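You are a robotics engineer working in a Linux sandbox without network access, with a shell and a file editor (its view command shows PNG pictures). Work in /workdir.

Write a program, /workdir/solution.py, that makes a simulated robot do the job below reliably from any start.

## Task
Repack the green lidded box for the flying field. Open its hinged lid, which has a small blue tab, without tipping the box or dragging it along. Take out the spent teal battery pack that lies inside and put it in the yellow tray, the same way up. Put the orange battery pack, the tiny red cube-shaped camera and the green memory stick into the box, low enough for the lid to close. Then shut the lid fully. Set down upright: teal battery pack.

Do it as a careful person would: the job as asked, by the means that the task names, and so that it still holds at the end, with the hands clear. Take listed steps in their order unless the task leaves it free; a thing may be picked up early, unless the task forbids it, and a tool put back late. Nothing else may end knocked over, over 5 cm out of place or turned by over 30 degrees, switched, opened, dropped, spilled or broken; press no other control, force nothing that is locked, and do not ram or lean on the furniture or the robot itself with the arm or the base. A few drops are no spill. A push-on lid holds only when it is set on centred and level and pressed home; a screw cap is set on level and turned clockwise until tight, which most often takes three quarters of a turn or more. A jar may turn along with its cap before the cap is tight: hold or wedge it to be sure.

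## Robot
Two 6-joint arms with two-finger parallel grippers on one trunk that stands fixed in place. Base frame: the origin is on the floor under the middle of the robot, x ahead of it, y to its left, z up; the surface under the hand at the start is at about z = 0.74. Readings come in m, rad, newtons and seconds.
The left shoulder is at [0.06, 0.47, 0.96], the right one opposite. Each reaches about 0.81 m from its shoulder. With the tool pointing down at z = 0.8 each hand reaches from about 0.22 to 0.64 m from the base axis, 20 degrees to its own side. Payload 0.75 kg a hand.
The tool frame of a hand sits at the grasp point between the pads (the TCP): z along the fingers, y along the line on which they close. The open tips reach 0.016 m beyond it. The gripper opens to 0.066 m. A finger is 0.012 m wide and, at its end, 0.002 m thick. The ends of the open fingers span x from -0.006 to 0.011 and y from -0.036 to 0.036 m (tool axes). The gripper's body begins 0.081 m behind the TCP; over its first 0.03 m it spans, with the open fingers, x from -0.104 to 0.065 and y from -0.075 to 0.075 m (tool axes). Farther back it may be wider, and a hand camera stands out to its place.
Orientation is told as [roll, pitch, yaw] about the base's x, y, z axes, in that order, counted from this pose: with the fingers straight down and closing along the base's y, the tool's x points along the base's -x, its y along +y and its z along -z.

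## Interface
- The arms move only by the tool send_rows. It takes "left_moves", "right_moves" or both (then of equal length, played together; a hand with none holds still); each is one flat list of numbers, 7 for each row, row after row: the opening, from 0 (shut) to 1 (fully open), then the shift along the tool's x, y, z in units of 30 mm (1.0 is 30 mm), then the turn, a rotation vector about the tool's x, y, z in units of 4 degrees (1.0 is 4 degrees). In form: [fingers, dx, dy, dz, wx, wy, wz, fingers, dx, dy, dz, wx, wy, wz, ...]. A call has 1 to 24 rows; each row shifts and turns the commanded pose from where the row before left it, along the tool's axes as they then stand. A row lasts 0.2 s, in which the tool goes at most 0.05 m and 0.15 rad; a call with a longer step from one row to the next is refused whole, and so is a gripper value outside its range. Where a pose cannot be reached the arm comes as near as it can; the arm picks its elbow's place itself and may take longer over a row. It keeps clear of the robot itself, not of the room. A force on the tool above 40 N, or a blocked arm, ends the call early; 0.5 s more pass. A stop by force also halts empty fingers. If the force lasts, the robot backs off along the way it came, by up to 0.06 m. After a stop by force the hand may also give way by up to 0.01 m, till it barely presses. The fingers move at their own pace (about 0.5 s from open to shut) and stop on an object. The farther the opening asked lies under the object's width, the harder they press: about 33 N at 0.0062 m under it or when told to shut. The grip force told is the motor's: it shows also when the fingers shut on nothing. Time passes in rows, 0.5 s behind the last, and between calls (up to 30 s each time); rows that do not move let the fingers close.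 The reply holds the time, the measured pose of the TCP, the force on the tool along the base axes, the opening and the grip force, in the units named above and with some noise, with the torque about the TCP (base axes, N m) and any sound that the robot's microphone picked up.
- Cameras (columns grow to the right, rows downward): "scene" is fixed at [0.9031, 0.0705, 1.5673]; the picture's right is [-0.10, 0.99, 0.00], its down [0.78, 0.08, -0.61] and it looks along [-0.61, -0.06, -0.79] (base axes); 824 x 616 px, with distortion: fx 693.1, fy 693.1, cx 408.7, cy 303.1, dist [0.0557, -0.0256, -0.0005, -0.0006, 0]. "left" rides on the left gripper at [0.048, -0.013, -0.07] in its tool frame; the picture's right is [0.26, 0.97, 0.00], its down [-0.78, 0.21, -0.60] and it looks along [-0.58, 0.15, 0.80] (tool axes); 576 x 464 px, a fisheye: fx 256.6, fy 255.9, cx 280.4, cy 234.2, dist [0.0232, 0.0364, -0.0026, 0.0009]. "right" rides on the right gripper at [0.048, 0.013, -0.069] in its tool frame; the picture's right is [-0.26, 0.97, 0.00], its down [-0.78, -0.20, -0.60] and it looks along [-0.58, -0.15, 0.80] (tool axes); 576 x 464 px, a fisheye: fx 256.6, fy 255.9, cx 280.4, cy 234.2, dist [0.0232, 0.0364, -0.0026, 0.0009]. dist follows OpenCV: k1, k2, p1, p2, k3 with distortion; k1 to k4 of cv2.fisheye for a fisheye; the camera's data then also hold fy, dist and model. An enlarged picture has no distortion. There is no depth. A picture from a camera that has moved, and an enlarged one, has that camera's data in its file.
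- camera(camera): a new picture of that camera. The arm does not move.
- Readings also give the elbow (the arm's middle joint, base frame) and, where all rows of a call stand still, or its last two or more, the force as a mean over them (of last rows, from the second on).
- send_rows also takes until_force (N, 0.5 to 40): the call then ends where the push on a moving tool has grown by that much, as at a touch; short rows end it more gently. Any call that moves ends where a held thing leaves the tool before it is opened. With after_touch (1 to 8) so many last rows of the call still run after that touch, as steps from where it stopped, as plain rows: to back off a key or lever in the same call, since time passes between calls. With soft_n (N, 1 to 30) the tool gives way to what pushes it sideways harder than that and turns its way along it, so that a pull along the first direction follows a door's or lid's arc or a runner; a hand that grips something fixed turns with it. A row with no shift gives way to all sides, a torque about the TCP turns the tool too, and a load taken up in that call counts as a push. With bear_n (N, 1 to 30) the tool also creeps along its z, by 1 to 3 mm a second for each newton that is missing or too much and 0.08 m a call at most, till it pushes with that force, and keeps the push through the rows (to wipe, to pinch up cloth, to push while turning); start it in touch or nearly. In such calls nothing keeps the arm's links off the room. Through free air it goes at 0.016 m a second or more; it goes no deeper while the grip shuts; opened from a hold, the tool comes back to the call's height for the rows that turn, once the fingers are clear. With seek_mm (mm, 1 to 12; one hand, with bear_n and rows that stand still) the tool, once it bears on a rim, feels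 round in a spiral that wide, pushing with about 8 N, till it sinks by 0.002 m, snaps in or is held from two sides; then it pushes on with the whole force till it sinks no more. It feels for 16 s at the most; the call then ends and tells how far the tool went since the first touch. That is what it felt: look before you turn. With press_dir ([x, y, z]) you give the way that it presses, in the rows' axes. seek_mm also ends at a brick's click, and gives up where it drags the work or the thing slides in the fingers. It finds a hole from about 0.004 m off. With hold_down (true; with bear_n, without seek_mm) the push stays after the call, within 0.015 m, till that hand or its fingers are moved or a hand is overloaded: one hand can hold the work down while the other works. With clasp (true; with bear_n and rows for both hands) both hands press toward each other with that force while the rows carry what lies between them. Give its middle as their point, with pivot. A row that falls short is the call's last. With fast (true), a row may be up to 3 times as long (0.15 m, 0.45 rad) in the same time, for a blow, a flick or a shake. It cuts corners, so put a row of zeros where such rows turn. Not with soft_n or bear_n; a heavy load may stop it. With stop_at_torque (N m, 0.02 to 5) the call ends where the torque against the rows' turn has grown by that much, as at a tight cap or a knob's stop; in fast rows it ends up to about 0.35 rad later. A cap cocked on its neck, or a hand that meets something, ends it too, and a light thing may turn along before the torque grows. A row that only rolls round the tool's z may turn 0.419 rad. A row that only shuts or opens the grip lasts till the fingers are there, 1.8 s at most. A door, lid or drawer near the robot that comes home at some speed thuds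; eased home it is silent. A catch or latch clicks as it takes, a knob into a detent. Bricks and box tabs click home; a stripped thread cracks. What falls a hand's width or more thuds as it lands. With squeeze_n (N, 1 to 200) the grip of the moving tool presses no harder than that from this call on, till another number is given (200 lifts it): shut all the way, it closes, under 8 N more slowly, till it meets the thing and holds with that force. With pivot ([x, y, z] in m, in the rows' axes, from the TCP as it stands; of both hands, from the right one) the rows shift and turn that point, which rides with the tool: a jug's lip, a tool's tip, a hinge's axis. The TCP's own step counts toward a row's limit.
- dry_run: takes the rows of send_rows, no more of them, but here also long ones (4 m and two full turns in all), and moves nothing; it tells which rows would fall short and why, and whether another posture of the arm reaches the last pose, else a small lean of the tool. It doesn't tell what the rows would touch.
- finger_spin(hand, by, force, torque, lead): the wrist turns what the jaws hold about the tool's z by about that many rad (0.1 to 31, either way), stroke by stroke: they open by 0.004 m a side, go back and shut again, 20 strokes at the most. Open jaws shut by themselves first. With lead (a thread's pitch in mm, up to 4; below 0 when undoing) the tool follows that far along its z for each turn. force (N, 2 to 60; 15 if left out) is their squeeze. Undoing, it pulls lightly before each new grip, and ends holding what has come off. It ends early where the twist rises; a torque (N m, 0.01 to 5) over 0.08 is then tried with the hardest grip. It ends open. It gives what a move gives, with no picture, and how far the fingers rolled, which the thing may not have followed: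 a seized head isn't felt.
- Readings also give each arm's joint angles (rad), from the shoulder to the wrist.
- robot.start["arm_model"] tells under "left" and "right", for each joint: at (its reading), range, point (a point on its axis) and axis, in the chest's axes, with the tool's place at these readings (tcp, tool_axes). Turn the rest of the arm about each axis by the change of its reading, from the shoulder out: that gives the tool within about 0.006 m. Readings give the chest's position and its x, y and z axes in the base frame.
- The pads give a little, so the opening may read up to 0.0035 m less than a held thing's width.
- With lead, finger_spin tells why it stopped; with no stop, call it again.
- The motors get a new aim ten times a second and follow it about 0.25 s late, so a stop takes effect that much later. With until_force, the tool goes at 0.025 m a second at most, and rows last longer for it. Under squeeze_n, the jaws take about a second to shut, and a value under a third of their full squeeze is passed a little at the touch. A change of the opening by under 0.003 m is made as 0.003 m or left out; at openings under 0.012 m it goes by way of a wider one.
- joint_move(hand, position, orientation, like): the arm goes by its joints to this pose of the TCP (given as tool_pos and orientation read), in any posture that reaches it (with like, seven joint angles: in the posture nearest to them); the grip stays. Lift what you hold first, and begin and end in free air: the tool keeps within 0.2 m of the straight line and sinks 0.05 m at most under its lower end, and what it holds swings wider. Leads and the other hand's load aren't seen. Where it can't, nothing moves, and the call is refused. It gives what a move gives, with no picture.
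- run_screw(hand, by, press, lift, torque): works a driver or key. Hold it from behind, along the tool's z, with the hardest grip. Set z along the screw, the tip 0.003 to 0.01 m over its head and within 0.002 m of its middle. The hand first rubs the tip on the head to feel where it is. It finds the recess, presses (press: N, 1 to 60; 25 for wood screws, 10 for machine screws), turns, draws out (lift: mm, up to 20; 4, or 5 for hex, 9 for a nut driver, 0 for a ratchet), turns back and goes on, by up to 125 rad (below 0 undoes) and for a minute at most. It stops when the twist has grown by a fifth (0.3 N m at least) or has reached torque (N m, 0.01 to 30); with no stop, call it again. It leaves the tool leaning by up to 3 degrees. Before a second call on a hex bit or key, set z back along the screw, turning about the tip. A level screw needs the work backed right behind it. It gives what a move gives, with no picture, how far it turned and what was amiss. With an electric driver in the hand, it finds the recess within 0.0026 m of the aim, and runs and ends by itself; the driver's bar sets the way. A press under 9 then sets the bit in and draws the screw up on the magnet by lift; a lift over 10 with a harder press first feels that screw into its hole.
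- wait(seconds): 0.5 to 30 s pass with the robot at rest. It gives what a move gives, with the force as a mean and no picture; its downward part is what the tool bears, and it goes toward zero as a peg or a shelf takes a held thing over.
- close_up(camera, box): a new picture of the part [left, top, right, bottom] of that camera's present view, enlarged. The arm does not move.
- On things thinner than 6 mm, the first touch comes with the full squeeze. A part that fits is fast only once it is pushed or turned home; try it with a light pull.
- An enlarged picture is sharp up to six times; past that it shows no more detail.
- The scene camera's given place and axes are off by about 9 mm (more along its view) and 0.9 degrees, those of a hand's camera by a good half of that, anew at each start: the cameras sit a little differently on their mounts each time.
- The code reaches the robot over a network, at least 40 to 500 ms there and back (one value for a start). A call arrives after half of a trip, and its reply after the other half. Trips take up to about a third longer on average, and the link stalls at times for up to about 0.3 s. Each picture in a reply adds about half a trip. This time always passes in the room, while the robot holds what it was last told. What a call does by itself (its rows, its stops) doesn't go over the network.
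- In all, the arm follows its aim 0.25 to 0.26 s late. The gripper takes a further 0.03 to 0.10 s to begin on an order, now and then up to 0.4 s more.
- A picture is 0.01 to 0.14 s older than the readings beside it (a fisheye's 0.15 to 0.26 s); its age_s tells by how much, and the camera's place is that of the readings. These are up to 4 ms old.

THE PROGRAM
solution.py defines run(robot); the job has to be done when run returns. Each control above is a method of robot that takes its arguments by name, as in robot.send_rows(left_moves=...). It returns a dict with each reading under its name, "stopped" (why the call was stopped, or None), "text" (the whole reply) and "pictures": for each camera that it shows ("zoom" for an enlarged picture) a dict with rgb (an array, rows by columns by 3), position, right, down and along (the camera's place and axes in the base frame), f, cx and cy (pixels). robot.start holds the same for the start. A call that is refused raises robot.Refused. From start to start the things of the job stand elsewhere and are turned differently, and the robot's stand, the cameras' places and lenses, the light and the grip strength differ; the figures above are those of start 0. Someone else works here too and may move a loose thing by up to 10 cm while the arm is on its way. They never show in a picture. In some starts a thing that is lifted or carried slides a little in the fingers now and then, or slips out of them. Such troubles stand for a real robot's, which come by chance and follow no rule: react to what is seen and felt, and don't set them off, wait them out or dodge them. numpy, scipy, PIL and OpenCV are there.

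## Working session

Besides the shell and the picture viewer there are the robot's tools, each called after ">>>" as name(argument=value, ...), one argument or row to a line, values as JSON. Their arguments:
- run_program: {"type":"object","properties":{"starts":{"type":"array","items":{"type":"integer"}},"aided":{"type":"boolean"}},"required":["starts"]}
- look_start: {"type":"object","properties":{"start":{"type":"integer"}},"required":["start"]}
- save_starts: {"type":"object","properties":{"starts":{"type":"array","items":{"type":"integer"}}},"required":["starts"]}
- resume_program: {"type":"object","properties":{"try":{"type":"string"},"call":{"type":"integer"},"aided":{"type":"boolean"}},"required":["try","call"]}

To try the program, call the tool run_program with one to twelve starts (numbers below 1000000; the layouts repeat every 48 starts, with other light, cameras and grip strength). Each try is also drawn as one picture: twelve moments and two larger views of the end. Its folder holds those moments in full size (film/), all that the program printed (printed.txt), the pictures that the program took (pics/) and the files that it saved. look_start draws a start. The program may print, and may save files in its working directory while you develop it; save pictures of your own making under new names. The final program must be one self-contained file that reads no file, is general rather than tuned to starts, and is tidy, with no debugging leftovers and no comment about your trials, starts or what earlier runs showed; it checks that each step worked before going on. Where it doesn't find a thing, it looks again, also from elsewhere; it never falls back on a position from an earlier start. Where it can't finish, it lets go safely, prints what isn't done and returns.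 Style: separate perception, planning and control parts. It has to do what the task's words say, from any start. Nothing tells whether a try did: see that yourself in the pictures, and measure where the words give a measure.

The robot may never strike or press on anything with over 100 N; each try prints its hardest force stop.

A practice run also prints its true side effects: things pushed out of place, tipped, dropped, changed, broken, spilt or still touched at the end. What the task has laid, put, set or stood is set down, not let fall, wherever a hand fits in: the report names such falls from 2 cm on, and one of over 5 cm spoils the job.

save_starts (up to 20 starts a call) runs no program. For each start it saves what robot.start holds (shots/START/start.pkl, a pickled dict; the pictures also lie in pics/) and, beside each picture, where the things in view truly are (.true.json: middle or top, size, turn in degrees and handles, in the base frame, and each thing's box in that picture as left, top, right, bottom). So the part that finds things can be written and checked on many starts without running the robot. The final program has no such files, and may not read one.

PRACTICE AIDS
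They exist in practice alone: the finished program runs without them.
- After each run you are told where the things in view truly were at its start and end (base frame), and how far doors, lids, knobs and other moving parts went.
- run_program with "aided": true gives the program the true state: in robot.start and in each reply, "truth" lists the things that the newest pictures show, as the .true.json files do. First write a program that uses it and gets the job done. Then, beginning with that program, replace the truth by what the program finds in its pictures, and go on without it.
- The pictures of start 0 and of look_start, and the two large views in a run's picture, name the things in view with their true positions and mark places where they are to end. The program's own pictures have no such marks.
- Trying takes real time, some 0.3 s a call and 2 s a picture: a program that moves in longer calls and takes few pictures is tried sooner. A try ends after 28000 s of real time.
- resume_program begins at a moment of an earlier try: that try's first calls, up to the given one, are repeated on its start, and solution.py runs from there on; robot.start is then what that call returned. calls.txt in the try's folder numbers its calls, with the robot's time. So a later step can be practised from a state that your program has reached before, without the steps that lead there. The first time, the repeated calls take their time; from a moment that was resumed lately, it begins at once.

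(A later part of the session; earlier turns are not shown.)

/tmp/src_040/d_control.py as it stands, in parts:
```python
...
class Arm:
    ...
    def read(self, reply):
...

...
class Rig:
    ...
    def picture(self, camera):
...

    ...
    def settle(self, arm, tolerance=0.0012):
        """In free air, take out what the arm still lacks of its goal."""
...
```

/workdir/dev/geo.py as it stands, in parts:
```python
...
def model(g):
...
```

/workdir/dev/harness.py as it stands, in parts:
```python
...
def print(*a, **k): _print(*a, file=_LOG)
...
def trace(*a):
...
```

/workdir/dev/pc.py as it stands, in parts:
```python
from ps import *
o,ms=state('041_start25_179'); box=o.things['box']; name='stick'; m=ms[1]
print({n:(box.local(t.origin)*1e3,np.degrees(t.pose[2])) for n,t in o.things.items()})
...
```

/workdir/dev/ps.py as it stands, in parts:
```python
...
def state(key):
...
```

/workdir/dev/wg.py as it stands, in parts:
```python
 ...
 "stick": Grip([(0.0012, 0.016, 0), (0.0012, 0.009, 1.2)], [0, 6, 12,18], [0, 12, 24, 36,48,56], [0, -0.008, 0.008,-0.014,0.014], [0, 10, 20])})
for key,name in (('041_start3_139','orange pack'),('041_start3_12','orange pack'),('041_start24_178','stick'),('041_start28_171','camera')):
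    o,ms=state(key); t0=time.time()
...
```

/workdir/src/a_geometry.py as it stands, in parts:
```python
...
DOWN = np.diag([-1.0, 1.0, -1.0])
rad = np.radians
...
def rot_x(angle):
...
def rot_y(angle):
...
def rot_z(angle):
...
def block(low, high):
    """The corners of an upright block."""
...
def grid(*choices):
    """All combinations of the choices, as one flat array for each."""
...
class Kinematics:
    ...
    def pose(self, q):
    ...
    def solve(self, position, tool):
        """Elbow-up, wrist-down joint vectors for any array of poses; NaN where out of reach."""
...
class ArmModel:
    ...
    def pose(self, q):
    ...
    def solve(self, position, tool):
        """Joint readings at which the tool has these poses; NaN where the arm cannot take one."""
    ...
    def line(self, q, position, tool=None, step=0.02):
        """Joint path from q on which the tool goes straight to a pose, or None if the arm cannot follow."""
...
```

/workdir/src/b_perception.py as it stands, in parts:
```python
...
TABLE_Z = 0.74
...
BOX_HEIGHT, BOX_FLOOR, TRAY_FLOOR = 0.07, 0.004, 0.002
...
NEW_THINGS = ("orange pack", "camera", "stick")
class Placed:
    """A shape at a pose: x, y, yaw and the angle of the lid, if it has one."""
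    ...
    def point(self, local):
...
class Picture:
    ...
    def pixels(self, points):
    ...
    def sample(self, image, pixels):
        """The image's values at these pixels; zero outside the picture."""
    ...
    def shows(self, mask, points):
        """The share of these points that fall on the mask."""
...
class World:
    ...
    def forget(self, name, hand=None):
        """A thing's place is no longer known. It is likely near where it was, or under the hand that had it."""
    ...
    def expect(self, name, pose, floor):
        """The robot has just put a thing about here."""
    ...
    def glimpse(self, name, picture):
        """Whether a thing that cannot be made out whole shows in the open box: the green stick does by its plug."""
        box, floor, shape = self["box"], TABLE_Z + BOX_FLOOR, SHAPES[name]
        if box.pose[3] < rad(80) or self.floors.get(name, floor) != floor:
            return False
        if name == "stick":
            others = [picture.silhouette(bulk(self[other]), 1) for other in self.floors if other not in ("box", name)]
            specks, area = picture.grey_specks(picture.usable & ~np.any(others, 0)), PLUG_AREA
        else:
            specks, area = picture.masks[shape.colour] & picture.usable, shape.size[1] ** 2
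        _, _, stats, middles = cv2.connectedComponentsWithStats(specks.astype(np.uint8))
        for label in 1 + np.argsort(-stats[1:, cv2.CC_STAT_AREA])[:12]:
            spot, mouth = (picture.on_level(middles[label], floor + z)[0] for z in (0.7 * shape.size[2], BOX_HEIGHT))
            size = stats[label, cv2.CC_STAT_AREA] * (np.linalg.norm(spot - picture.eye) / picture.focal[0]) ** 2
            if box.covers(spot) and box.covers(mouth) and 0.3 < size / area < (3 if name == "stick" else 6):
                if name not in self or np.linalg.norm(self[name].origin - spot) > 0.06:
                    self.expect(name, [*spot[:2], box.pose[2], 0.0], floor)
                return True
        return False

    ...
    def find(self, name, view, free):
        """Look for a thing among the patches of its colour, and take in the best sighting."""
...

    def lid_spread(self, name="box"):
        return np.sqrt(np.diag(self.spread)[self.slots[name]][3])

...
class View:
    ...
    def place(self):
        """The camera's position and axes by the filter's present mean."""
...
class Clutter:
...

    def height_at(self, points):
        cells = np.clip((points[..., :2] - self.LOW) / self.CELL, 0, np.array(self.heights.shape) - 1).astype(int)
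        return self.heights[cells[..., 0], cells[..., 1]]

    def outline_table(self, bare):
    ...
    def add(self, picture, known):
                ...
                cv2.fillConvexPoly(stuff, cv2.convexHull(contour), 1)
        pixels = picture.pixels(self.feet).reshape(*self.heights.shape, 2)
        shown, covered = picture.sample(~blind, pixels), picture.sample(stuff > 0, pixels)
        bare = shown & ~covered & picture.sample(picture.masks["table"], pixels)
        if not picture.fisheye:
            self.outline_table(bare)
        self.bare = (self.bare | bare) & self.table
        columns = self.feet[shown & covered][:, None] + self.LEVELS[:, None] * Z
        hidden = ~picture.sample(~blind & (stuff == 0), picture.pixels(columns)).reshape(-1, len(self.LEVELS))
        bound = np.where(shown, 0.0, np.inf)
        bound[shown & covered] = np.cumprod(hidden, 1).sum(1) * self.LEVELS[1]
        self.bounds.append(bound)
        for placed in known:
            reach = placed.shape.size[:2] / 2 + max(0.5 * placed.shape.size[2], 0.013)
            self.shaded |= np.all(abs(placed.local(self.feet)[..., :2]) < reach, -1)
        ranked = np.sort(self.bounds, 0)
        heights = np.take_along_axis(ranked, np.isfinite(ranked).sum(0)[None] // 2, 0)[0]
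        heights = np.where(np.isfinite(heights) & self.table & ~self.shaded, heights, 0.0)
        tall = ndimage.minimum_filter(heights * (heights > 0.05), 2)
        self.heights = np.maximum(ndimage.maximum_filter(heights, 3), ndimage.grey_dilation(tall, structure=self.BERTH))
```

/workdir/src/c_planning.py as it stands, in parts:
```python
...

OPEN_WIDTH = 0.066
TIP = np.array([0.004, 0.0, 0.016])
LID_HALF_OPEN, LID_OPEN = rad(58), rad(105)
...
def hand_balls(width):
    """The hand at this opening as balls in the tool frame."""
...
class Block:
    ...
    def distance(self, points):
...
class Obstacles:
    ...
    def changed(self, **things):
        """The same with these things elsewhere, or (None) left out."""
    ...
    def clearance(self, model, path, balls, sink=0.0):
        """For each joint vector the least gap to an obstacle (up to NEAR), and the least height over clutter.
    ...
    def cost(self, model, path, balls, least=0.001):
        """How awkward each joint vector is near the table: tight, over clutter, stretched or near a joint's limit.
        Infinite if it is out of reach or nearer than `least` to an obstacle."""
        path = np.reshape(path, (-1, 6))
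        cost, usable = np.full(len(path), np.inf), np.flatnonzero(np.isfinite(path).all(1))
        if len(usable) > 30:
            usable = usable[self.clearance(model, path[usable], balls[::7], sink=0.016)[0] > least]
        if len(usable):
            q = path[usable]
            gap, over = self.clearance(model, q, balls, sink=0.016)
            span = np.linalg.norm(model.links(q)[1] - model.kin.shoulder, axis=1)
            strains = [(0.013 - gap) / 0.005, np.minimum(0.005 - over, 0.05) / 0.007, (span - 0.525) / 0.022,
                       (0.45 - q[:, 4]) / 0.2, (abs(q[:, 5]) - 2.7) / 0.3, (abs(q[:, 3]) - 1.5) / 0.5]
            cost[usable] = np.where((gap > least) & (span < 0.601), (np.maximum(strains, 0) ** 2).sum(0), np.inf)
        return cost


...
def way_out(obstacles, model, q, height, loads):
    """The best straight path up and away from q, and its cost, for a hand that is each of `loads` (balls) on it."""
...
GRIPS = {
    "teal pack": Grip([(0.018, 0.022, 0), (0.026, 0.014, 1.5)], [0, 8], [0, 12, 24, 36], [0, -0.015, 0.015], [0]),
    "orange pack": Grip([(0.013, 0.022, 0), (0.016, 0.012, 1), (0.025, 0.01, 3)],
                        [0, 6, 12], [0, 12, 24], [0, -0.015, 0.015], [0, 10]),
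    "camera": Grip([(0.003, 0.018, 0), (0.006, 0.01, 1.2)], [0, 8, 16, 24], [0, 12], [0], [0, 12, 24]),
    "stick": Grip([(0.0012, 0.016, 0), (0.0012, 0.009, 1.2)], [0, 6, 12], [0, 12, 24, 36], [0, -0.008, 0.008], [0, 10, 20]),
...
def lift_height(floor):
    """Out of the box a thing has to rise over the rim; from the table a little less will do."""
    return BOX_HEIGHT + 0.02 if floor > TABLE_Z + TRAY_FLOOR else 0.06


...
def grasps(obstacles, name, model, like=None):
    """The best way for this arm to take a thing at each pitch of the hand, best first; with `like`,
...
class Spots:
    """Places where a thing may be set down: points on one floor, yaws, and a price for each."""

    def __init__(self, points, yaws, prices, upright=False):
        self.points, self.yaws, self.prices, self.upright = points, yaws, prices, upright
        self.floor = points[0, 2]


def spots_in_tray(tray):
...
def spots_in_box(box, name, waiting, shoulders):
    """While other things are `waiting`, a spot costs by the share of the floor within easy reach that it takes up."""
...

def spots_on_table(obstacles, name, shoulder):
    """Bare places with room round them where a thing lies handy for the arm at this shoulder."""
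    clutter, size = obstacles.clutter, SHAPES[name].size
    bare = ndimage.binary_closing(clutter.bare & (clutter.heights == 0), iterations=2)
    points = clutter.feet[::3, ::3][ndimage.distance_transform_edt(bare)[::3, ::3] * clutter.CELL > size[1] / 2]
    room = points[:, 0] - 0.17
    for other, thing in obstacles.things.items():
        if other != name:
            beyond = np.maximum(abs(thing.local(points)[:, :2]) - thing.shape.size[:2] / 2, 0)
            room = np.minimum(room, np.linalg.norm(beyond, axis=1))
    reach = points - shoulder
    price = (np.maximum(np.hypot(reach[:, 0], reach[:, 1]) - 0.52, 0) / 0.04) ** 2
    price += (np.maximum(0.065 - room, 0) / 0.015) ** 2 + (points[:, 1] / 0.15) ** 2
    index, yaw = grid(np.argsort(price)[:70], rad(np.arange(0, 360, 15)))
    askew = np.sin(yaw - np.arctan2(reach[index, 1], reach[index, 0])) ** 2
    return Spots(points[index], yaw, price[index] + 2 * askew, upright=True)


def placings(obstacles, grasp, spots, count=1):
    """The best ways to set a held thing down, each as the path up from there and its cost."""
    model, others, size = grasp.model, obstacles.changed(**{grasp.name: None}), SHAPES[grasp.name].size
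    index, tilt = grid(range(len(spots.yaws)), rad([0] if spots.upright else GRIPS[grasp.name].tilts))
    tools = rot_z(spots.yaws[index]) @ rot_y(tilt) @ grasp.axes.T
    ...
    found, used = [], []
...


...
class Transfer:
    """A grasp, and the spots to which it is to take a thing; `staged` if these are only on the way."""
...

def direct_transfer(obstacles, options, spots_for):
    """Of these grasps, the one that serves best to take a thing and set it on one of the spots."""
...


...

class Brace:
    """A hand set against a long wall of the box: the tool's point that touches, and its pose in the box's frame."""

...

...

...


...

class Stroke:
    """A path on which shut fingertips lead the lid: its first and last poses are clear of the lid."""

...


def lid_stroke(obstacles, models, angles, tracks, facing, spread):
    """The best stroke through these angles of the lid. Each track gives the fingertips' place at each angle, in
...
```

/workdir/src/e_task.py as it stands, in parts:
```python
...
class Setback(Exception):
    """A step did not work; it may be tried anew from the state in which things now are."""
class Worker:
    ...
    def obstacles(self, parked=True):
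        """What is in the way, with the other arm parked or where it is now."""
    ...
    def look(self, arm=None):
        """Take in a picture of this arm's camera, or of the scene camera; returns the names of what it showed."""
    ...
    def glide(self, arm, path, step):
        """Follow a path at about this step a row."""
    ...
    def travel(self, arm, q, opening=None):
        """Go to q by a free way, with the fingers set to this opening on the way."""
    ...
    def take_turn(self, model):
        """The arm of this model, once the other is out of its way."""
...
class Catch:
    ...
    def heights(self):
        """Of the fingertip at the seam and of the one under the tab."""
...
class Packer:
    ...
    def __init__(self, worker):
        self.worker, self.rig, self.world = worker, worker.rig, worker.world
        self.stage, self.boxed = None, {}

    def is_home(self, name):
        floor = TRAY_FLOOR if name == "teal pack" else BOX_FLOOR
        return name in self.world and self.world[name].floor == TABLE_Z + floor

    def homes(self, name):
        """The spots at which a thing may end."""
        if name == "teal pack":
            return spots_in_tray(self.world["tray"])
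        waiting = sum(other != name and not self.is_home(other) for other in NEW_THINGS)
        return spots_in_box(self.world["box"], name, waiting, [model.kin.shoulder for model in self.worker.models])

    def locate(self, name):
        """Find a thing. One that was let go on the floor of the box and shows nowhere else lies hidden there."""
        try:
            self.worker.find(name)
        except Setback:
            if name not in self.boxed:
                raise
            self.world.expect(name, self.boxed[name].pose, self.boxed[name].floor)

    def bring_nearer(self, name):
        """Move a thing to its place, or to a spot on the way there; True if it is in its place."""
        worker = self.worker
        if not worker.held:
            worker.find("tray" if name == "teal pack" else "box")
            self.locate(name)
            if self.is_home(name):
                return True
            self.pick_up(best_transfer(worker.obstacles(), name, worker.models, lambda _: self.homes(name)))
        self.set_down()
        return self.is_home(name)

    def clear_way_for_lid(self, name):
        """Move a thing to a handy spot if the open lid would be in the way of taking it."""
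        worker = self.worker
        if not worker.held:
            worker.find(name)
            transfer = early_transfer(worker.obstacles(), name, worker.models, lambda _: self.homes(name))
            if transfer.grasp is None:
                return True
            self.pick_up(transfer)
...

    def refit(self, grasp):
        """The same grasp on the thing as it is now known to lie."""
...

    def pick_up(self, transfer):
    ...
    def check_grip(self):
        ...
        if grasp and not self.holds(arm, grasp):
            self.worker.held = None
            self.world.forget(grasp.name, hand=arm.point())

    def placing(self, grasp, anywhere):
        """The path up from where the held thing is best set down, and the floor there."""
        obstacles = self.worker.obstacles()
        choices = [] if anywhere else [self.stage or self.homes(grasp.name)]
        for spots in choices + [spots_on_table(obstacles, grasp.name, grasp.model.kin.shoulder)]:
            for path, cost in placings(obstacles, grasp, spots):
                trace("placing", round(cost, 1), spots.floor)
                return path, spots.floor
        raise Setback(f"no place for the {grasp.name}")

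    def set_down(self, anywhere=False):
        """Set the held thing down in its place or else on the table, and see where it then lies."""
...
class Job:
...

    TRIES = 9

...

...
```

View /workdir/v/a.png

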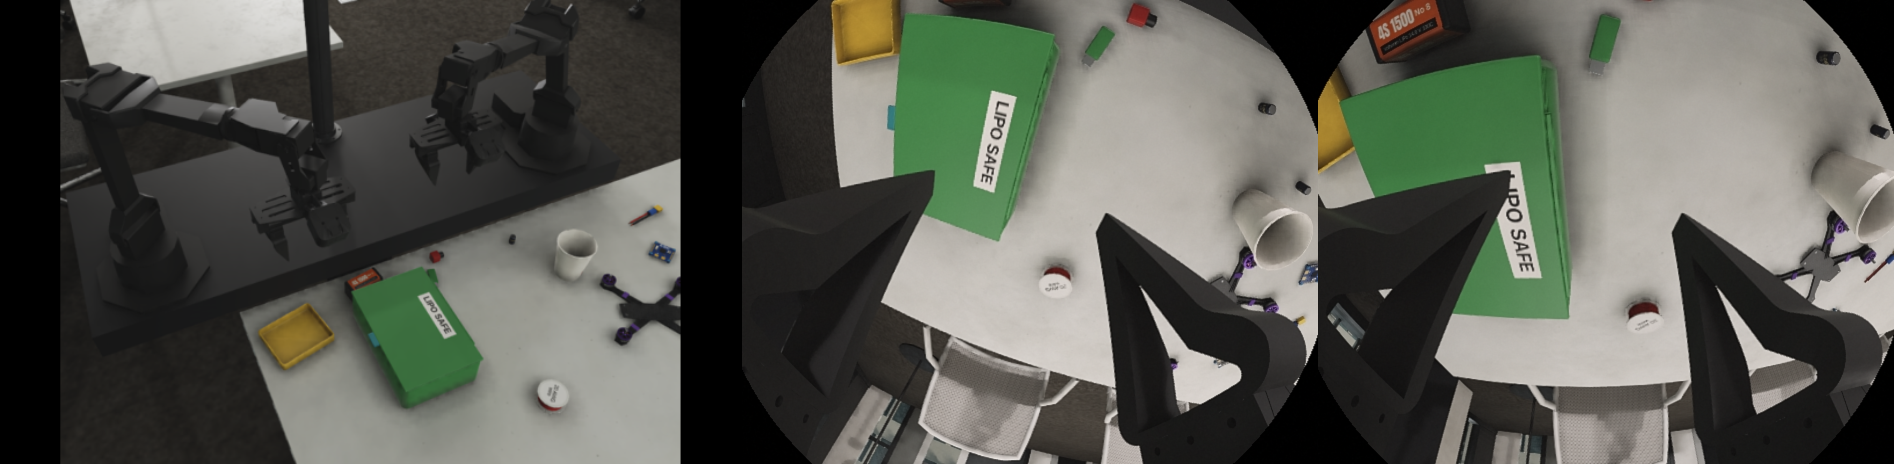

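```bash
cd /workdir; python - <<'EOF'
p='src/c_planning.py'; s=open(p).read()
def rep(a,b,n=1):
    global s
    assert s.count(a)>=1,a
    s=s.replace(a,b)
rep('''    return BOX_HEIGHT + 0.02 if floor > TABLE_Z + TRAY_FLOOR else 0.06
''','''    return max(TABLE_Z + BOX_HEIGHT + 0.024 - floor, 0.06) if floor > TABLE_Z + TRAY_FLOOR else 0.06
''')
rep('''    """Places where a thing may be set down: points on one floor, yaws, and a price for each."""

    def __init__(self, points, yaws, prices, upright=False):
        self.points, self.yaws, self.prices, self.upright = points, yaws, prices, upright
        self.floor = points[0, 2]
''','''    """Places where a thing may be set down: points on one floor or on top of a `support`, yaws, and prices."""

    def __init__(self, points, yaws, prices, upright=False, support=None):
        self.points, self.yaws, self.prices, self.upright = points, yaws, prices, upright
        self.floor, self.support = points[0, 2], support
''')
rep('''def spots_on_table(''','''def spots_on_pack(pack):
    """On top of the orange pack, where a flat thing still lies well below the lid."""
    x, yaw = grid([0.0, -0.008, 0.008], rad(np.arange(0, 360, 15)))
    points = pack.point(np.c_[x, 0 * x, 0 * x + pack.shape.size[2]])
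    return Spots(points, pack.pose[2] + yaw, 8 + (x / 0.008) ** 2 + 3 * np.sin(yaw) ** 2, True, "orange pack")


def spots_on_table(''')
rep('''    index, tilt = grid(range(len(spots.yaws))''','''    if spots.support:
        support = others.things[spots.support]
        others = others.changed(**{spots.support: Placed(support.shape, support.pose, support.floor - FLOOR_SINK)})
    index, tilt = grid(range(len(spots.yaws))''')
rep("sink=0.016","sink=FLOOR_SINK")
rep("OPEN_WIDTH = 0.066\n","OPEN_WIDTH, FLOOR_SINK = 0.066, 0.016\n")
a=s.index('def direct_transfer'); b=s.index('class Brace')
s=s[:a]+'''def all_grasps(obstacles, name, models):
    return sorted((grasp for model in models for grasp in grasps(obstacles, name, model)), key=lambda grasp: grasp.cost)


def grasp_cost(obstacles, name, models):
    return min([grasp.cost for grasp in all_grasps(obstacles, name, models)], default=np.inf)


def direct_transfer(obstacles, options, homes):
    """Of these grasps (best first), the one that serves best to take a thing to one of the sets of spots."""
    best = Transfer(None, None, np.inf)
    for spots in homes:
        for grasp in options:
            if grasp.cost + spots.prices.min() + 1.5 > best.cost:
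                break
            for _, cost in placings(obstacles, grasp, spots):
                if grasp.cost + cost < best.cost:
                    best = Transfer(grasp, spots, grasp.cost + cost)
    return best


def staged_transfer(obstacles, later, options, models, homes):
    """The best move of a thing to a spot on the table from which, among the `later` obstacles, it can go on."""
    best = Transfer(None, None, np.inf)
    for second in sorted(models, key=lambda model: np.linalg.norm(homes[0].points.mean(0) - model.kin.shoulder)):
        if not options or best.grasp:
            break
        name = options[0].name
        first = direct_transfer(obstacles, options, [spots_on_table(obstacles, name, second.kin.shoulder)])
        for path, cost in placings(obstacles, first.grasp, first.spots, 3) if first.grasp else []:
            thing = first.grasp.thing(path[0], TABLE_Z)
            then = later.changed(**{name: thing})
            cost += first.grasp.cost + direct_transfer(then, grasps(then, name, second), homes).cost
            if cost < best.cost:
                spot = Spots(thing.origin[None], thing.pose[2:3], np.zeros(1), upright=True)
                best = Transfer(first.grasp, spot, cost, staged=True)
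            if best.cost < first.cost + 6:
                break
    return best


def best_transfer(obstacles, options, models, homes):
    """The next move that brings a thing home: at one go or, where that is awkward, by a stage."""
    direct = direct_transfer(obstacles, options, homes)
    if direct.cost < 8 + options[0].cost:
        return direct
    staged = staged_transfer(obstacles, obstacles, options, models, homes)
    return staged if staged.cost + 4 < direct.cost else direct


def early_transfer(obstacles, name, models, homes):
    """The move, if one is needed before the box is opened, of a thing that the open lid would shield.
    It allows for the little that the box gives way as its catch is undone."""
    box = obstacles.things["box"]
    later = obstacles.changed(box=Placed(box.shape, [*box.point(0.006 * Y)[:2], box.pose[2], LID_OPEN]))
    shielded = grasp_cost(later, name, models)
    options = all_grasps(obstacles, name, models) if shielded > 8 else []
    return staged_transfer(obstacles, later, [grasp for grasp in options if grasp.cost < shielded - 3], models, homes)


class Stroke:
    """A path on which shut fingertips lead the lid or push a thing. Its first and last poses are clear of it."""

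    def __init__(self, model, path, cost):
        self.model, self.path, self.cost = model, path, cost


def free_run(obstacles, name, direction):
    """How far a thing can slide in this direction without meeting anything or nearing the table's edge."""
    thing, runs = obstacles.things[name], np.arange(0.0, 0.125, 0.005)
    x, y = thing.shape.size[:2] / 2
    points = thing.point(np.column_stack(grid([-x, 0, x], [-y, 0, y], [0.004]))) + runs[:, None, None] * direction
    gaps = np.min([block.distance(points.reshape(-1, 3)) for block in obstacles.changed(**{name: None}).blocks], 0)
    gaps = gaps.reshape(len(runs), -1)
    inside = np.all(gaps > np.minimum(gaps[0] - 0.001, 0.004), 1) & (gaps > 0).sum(1).__ge__((gaps[0] > 0).sum())
    middles = thing.origin + runs[:, None] * direction
    safe = obstacles.clutter.edge_distance(middles) > np.minimum(obstacles.clutter.edge_distance(middles[0]) - 0.003, 0.04)
    return runs[max(np.cumprod(inside & safe & (obstacles.clutter.height_at(middles) < 0.015)).sum() - 1, 0)]


def nudge(obstacles, name, model, direction, run):
    """The best stroke of this arm that slides a thing so far in this direction."""
    thing, others, balls = obstacles.things[name], obstacles.changed(**{name: None}), hand_balls(0.0)
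    lean, pitch, spin = grid([0, -12, 12, -24, 24, -36, 36, -48, 48], [0, 12, 24, 36], [0, 90, 180, 270])
    heading = rot_z(np.arctan2(direction[1], direction[0]))
    tools = heading @ rot_x(rad(lean)) @ rot_y(rad(-pitch)) @ rot_z(rad(spin)) @ DOWN
    price = (lean / 40) ** 2 + ((pitch - 24) / 24) ** 2 + (spin % 180 == 0)
    behind = abs(direction @ thing.axes) @ thing.shape.size / 2 + 0.01
    height = GRIPS[name].styles[0, 0] + 0.001 + 0.005 * abs(tools[:, 2, 0])
    begins = thing.origin - behind * direction + height[:, None] * Z - tools @ TIP
    shift = (run + 0.01) * direction
    q = model.solve(begins, tools)
    cost = price + others.cost(model, q, balls) + others.cost(model, model.solve(begins + shift, tools), balls)
    for i in np.argsort(cost)[:min(np.isfinite(cost).sum(), 12)]:
        push = model.line(q[i], begins[i] + shift, step=0.008)
        if push is not None and np.isfinite(others.cost(model, push, balls)).all():
            down, _ = way_out(obstacles, model, q[i], lift_height(thing.floor), [balls])
            up, _ = way_out(others, model, push[-2], lift_height(thing.floor), [balls])
            if down is not None and up is not None:
                return Stroke(model, np.vstack([down[::-1], push, up]), cost[i])
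    return Stroke(model, None, np.inf)


def freeing_stroke(obstacles, name, models):
    """A short push that brings a thing which no grasp fits towards a place where one does."""
    thing, best = obstacles.things[name], Stroke(None, None, np.inf)
    for angle in rad(np.arange(0, 360, 15)):
        direction = thing.axes @ rot_z(angle) @ X
        for run in np.arange(0.03, free_run(obstacles, name, direction) + 0.001, 0.03):
            stroke = min((nudge(obstacles, name, model, direction, min(run, 0.06)) for model in models), key=lambda s: s.cost)
            stroke.cost += run / 0.015 + 4 * np.sin(2 * angle) ** 2
            if stroke.cost >= best.cost:
                break
            moved = Placed(thing.shape, thing.pose + np.r_[run * direction, 0], thing.floor)
            stroke.cost += grasp_cost(obstacles.changed(**{name: moved}), name, models)
            best = min(best, stroke, key=lambda stroke: stroke.cost)
    return best


'''+s[b:]
a=s.index('class Stroke:',s.index('class Brace')); b=s.index('def lid_stroke')
s=s[:a]+s[b:]
rep("inside = np.all(gaps > np.minimum(gaps[0] - 0.001, 0.004), 1) & (gaps > 0).sum(1).__ge__((gaps[0] > 0).sum())","inside = np.all(gaps >= np.minimum(0.7 * gaps[0], 0.004), 1)")
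open(p,'w').write(s)

p='src/b_perception.py'; s=open(p).read()
rep('''    def height_at(self, points):
        cells = np.clip((points[..., :2] - self.LOW) / self.CELL, 0, np.array(self.heights.shape) - 1).astype(int)
        return self.heights[cells[..., 0], cells[..., 1]]
''','''    def cells(self, points):
        cells = np.clip((points[..., :2] - self.LOW) / self.CELL, 0, np.array(self.heights.shape) - 1).astype(int)
        return cells[..., 0], cells[..., 1]

    def height_at(self, points):
        return self.heights[self.cells(points)]

    def edge_distance(self, points):
        return ndimage.distance_transform_edt(self.table)[self.cells(points)] * self.CELL
''')
rep('''        hidden = ~picture.sample(~blind & (stuff == 0), picture.pixels(columns)).reshape(-1, len(self.LEVELS))
        bound = np.where(shown, 0.0, np.inf)
        bound[shown & covered] = np.cumprod(hidden, 1).sum(1) * self.LEVELS[1]
''','''        pixels = picture.pixels(columns).reshape(-1, len(self.LEVELS), 2)
        seen, hidden = (np.cumprod(levels, 1).sum(1) for levels in (picture.sample(~blind & (stuff > 0), pixels),
                                                                    ~picture.sample(~blind & (stuff == 0), pixels)))
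        bound = np.where(shown, 0.0, np.inf)
        bound[shown & covered] = np.where(seen > 3, hidden, seen) * self.LEVELS[1]
''')
rep('''        if box.pose[3] < rad(80) or self.floors.get(name, floor) != floor:
            return False
''','''        if box.pose[3] < rad(80) or self.floors.get(name, floor) < floor:
            return False
        if self.floors.get(name, floor) > floor:
            top = np.column_stack(grid(np.linspace(-0.014, 0.014, 8), [-0.006, 0, 0.006], [shape.size[2]]))
            return picture.shows(shape.colour, self[name].point(top)) > 0.4
''')
rep('''        """Whether a thing that cannot be made out whole shows in the open box: the green stick does by its plug."""''','''        """Whether a thing that cannot be made out whole shows in the open box. On the green floor the stick
        shows by its plug."""''')
open(p,'w').write(s)

p='src/e_task.py'; s=open(p).read()
a=s.index('    def is_home(self'); b=s.index('    def refit')
s=s[:a]+'''    def is_home(self, name):
        floor = self.world.floors.get(name, TABLE_Z)
        return floor == TABLE_Z + TRAY_FLOOR if name == "teal pack" else floor >= TABLE_Z + BOX_FLOOR

    def homes(self, name):
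        """The sets of spots at which a thing may end."""
        if name == "teal pack":
            return [spots_in_tray(self.world["tray"])]
        waiting = sum(other != name and not self.is_home(other) for other in NEW_THINGS)
        homes = [spots_in_box(self.world["box"], name, waiting, [model.kin.shoulder for model in self.worker.models])]
        if name == "stick" and self.is_home("orange pack"):
            homes.append(spots_on_pack(self.world["orange pack"]))
        return homes

    def locate(self, name):
        """Find a thing. One that was let go inside the box and shows nowhere else lies hidden there."""
        try:
            self.worker.find(name)
        except Setback:
            if name not in self.boxed:
                raise
            self.world.expect(name, self.boxed[name].pose, self.boxed[name].floor)

    def bring_nearer(self, name):
        """Move a thing to its place, or to a spot on the way there; True if it is in its place.
        One that has fallen into its place is set down there properly, if it can be taken."""
        worker = self.worker
        if not worker.held:
            worker.find("tray" if name == "teal pack" else "box")
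            self.locate(name)
            fallen, self.fallen = self.fallen == name and self.world.is_sharp(name), None
            if self.is_home(name) and not fallen:
                return True
            options = all_grasps(worker.obstacles(), name, worker.models)
            if not options:
                return self.is_home(name) or self.nudge(name)
            self.pick_up(best_transfer(worker.obstacles(), options, worker.models, self.homes(name)))
        self.set_down()
        return self.is_home(name)

    def clear_way_for_lid(self, name):
        """Move a thing to a handy spot if the open lid would be in the way of taking it."""
        worker = self.worker
        if not worker.held:
            worker.find(name)
            transfer = early_transfer(worker.obstacles(), name, worker.models, self.homes(name))
            if transfer.grasp is None:
                return True
            self.pick_up(transfer)
        self.set_down()
        return True

    def nudge(self, name):
        """Slide a thing that lies too tight for any grasp a little way towards the open, and look at it again."""
        worker = self.worker
        for _ in range(2):
            stroke = freeing_stroke(worker.obstacles(), name, worker.models)
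            if stroke.path is None:
                self.world.forget(name)
                raise Setback(f"no way to get at the {name}")
            arm = worker.take_turn(stroke.model)
            trace("nudge", name, arm.side, round(stroke.cost, 1))
            if np.linalg.norm(arm.point(TIP, stroke.path[0]) - arm.point(TIP)) < 0.015:
                break
            worker.travel(arm, stroke.path[0], 0.0)
            worker.look(arm)
        worker.travel(arm, stroke.path[0], 0.0)
        self.rig.settle(arm)
        self.world.forget(name)
        worker.glide(arm, stroke.path[1:], 0.008)
        worker.look(arm)
        return False

'''+s[b:]
rep("        self.stage, self.boxed = None, {}\n","        self.stage, self.fallen, self.boxed = None, None, {}\n")
rep('''            self.worker.held = None
            self.world.forget(grasp.name, hand=arm.point())
''','''            self.worker.held, self.fallen = None, grasp.name
            self.world.forget(grasp.name, hand=arm.point())
''')
rep('''        choices = [] if anywhere else [self.stage or self.homes(grasp.name)]
        for spots in choices + [spots_on_table(obstacles, grasp.name, grasp.model.kin.shoulder)]:
            for path, cost in placings(obstacles, grasp, spots):
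                trace("placing", round(cost, 1), spots.floor)
                return path, spots.floor
''','''        homes = [] if anywhere else [self.stage] if self.stage else self.homes(grasp.name)
        for choices in (homes, [spots_on_table(obstacles, grasp.name, grasp.model.kin.shoulder)]):
            found = [(cost, path, spots.floor) for spots in choices for path, cost in placings(obstacles, grasp, spots)]
            if found:
                trace("placing", [(round(c, 1), f) for c, _, f in found])
                return min(found, key=lambda placing: placing[0])[1:]
''')
rep("TRIES = 9","TRIES = 12")
open(p,'w').write(s)
p='src/b_perception.py'; s=open(p).read()
rep('''    def lid_spread(self''','''    def is_sharp(self, name):
        """Whether a thing has been seen well enough to tell how it is turned."""
        return np.diag(self.spread)[self.slots[name]][2] < 0.08 ** 2

    def lid_spread(self''')
open(p,'w').write(s)
EOF
cd dev; export OMP_NUM_THREADS=1; cat > ng.py <<'EOF'
from ps import *
for key,name in (('041_start3_139','orange pack'),('041_start24_178','stick'),('041_start28_171','camera')):
    o,ms=state(key); t0=time.time(); th=o.things[name]
    print(key,th.pose[:2]*1e3,np.degrees(th.pose[2]),[int(1e3*free_run(o,name,th.axes@rot_z(a)@X)) for a in rad(np.arange(0,360,15))])
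    s=freeing_stroke(o,name,ms); print('  ',s.cost,time.time()-t0)
    if s.path is not None:
        p,t=s.model.pose(s.path); tip=p+t@TIP; low=tip[:,2]<tip[:,2].min()+0.001
        print('  ',s.model.side,tip[0]*1e3,tip[low][0]*1e3,tip[low][-1]*1e3,tip[-1]*1e3,'z',t[0][:,2].round(2).tolist(),'y',t[0][:,1].round(2).tolist(),o.changed(**{name:None}).clearance(s.model,s.path,hand_balls(0),0.016)[0].min())
o,ms=state('041_start25_179'); t0=time.time()
homes=[spots_in_box(o.things['box'],'stick',0,[m.kin.shoulder for m in ms]),spots_on_pack(o.things['orange pack'])]
t=best_transfer(o,all_grasps(o,'stick',ms),ms,homes); print(t.cost,t.grasp and t.grasp.choice,t.spots.floor,time.time()-t0)
o,ms=state('041_start24_12'); t0=time.time()
t=early_transfer(o,'stick',ms,[spots_in_box(o.things['box'],'stick',2,[m.kin.shoulder for m in ms])]); print(t.cost,t.grasp and t.grasp.choice,time.time()-t0)
EOF
python ng.py
```

```text
041_start3_139 [221.1 -82.7] 99.58158755609266 [70, 25, 15, 10, 10, 10, 10, 10, 15, 20, 30, 80, 75, 65, 30, 20, 15, 15, 15, 15, 20, 25, 40, 105]
   11.146858235687318 1.2244722843170166
   right [218.4 -28.9 815. ] [213.3 -36.3 755. ] [223.7 -97.6 755. ] [228.8 -90.3 815. ] z [-0.17, -0.24, -0.96] y [0.21, -0.96, 0.2] 0.004671478988750283
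041_start24_178 [509.1  19.4] 7.078811741789265 [120, 120, 120, 120, 120, 120, 120, 120, 120, 120, 120, 120, 120, 45, 20, 15, 10, 10, 10, 10, 15, 15, 25, 65]
   12.309499063481548 1.4519245624542236
   left [546.   50.9 802.1] [549.3  24.4 742.1] [487.6  16.8 742.1] [484.3  43.3 802. ] z [0.09, -0.74, -0.67] y [-0.08, 0.66, -0.74] 0.0170604257135145
041_start28_171 [459.7 -92.9] -29.969797564545743 [0, 0, 0, 0, 0, 0, 0, 5, 40, 0, 0, 0, 0, 0, 0, 0, 0, 0, 0, 0, 5, 5, 0, 0]
   inf 0.6162519454956055
15.997217931004531 [180.  50.   0. -24.  -0.   0.] 0.782 3.7351584434509277
18.527476548453553 [  0. -50.  -6. -24.   0.   1.] 4.226629734039307
```

```bash
cd /workdir && ls -la && wc -l src/*.py && cat mk.sh && ls dev
```

```text
total 164
drwxr-xr-x  10 agent agent   4096 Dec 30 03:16 .
drwxr-xr-x  22 root  root    4096 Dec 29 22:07 ..
drwxr-xr-x   2 agent agent   4096 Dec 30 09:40 __pycache__
drwxr-xr-x   3 agent agent   4096 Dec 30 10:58 dev
-rwxr-xr-x   1 agent agent    254 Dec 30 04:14 mk.sh
-rw-r--r--   1 agent agent    443 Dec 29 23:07 mont.py
drwxr-xr-x   2 agent agent   4096 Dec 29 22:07 pics
drwxr-xr-x 156 agent agent   4096 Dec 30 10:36 runs
drwxr-xr-x  50 agent agent   4096 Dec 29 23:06 shots
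-rw-r--r--   1 agent agent 111081 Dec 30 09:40 solution.py
drwxr-xr-x   2 agent agent   4096 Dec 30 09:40 src
drwxr-xr-x   3 agent agent   4096 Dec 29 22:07 start0
-rw-r--r--   1 agent agent    796 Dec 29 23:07 summ.py
drwxr-xr-x   2 agent agent   4096 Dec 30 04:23 v
   214 src/a_geometry.py
   716 src/b_perception.py
   631 src/c_planning.py
   132 src/d_control.py
   547 src/e_task.py
  2240 total
#!/bin/bash
# mk.sh dev [override.py] | final
cd /workdir
if [ "$1" = final ]; then cat src/[a-e]_*.py | grep -v '^ *trace(' > solution.py; else cat src/[a-e]_*.py $2 dev/harness.py > solution.py; fi
python -m py_compile solution.py && wc -l solution.py
__pycache__
cal.pkl
cal.py
catch_run.py
chk.py
cl.py
cm.py
cs.py
dbg.py
ex.py
exp.py
fg.py
fg2.py
fg3.py
fg4.py
fing.py
fitlib.py
fs.py
gap.py
geo.py
harness.py
hyst.py
hyst2.py
hyst3.py
hyst4.py
hyst_run.py
kin.py
kp.py
lg.sh
lib.py
load.py
mkcal.py
mkin.py
mp.py
mv.py
mvd.py
ng.py
ok.py
old_control.py
old_geometry.py
pc.py
pl.py
pl2.py
pl3.py
plan48.py
ps.py
rp.py
rt.py
rt2.py
seam.py
seam2.py
seam3.py
seam4.py
seam5.py
st.py
sv.py
t.py
tarm.py
tc.py
tlid.py
tp.py
tpl.py
tru.py
vf.py
vf2.py
wg.py
x005.pkl
x_catch.py
x_control.py
```

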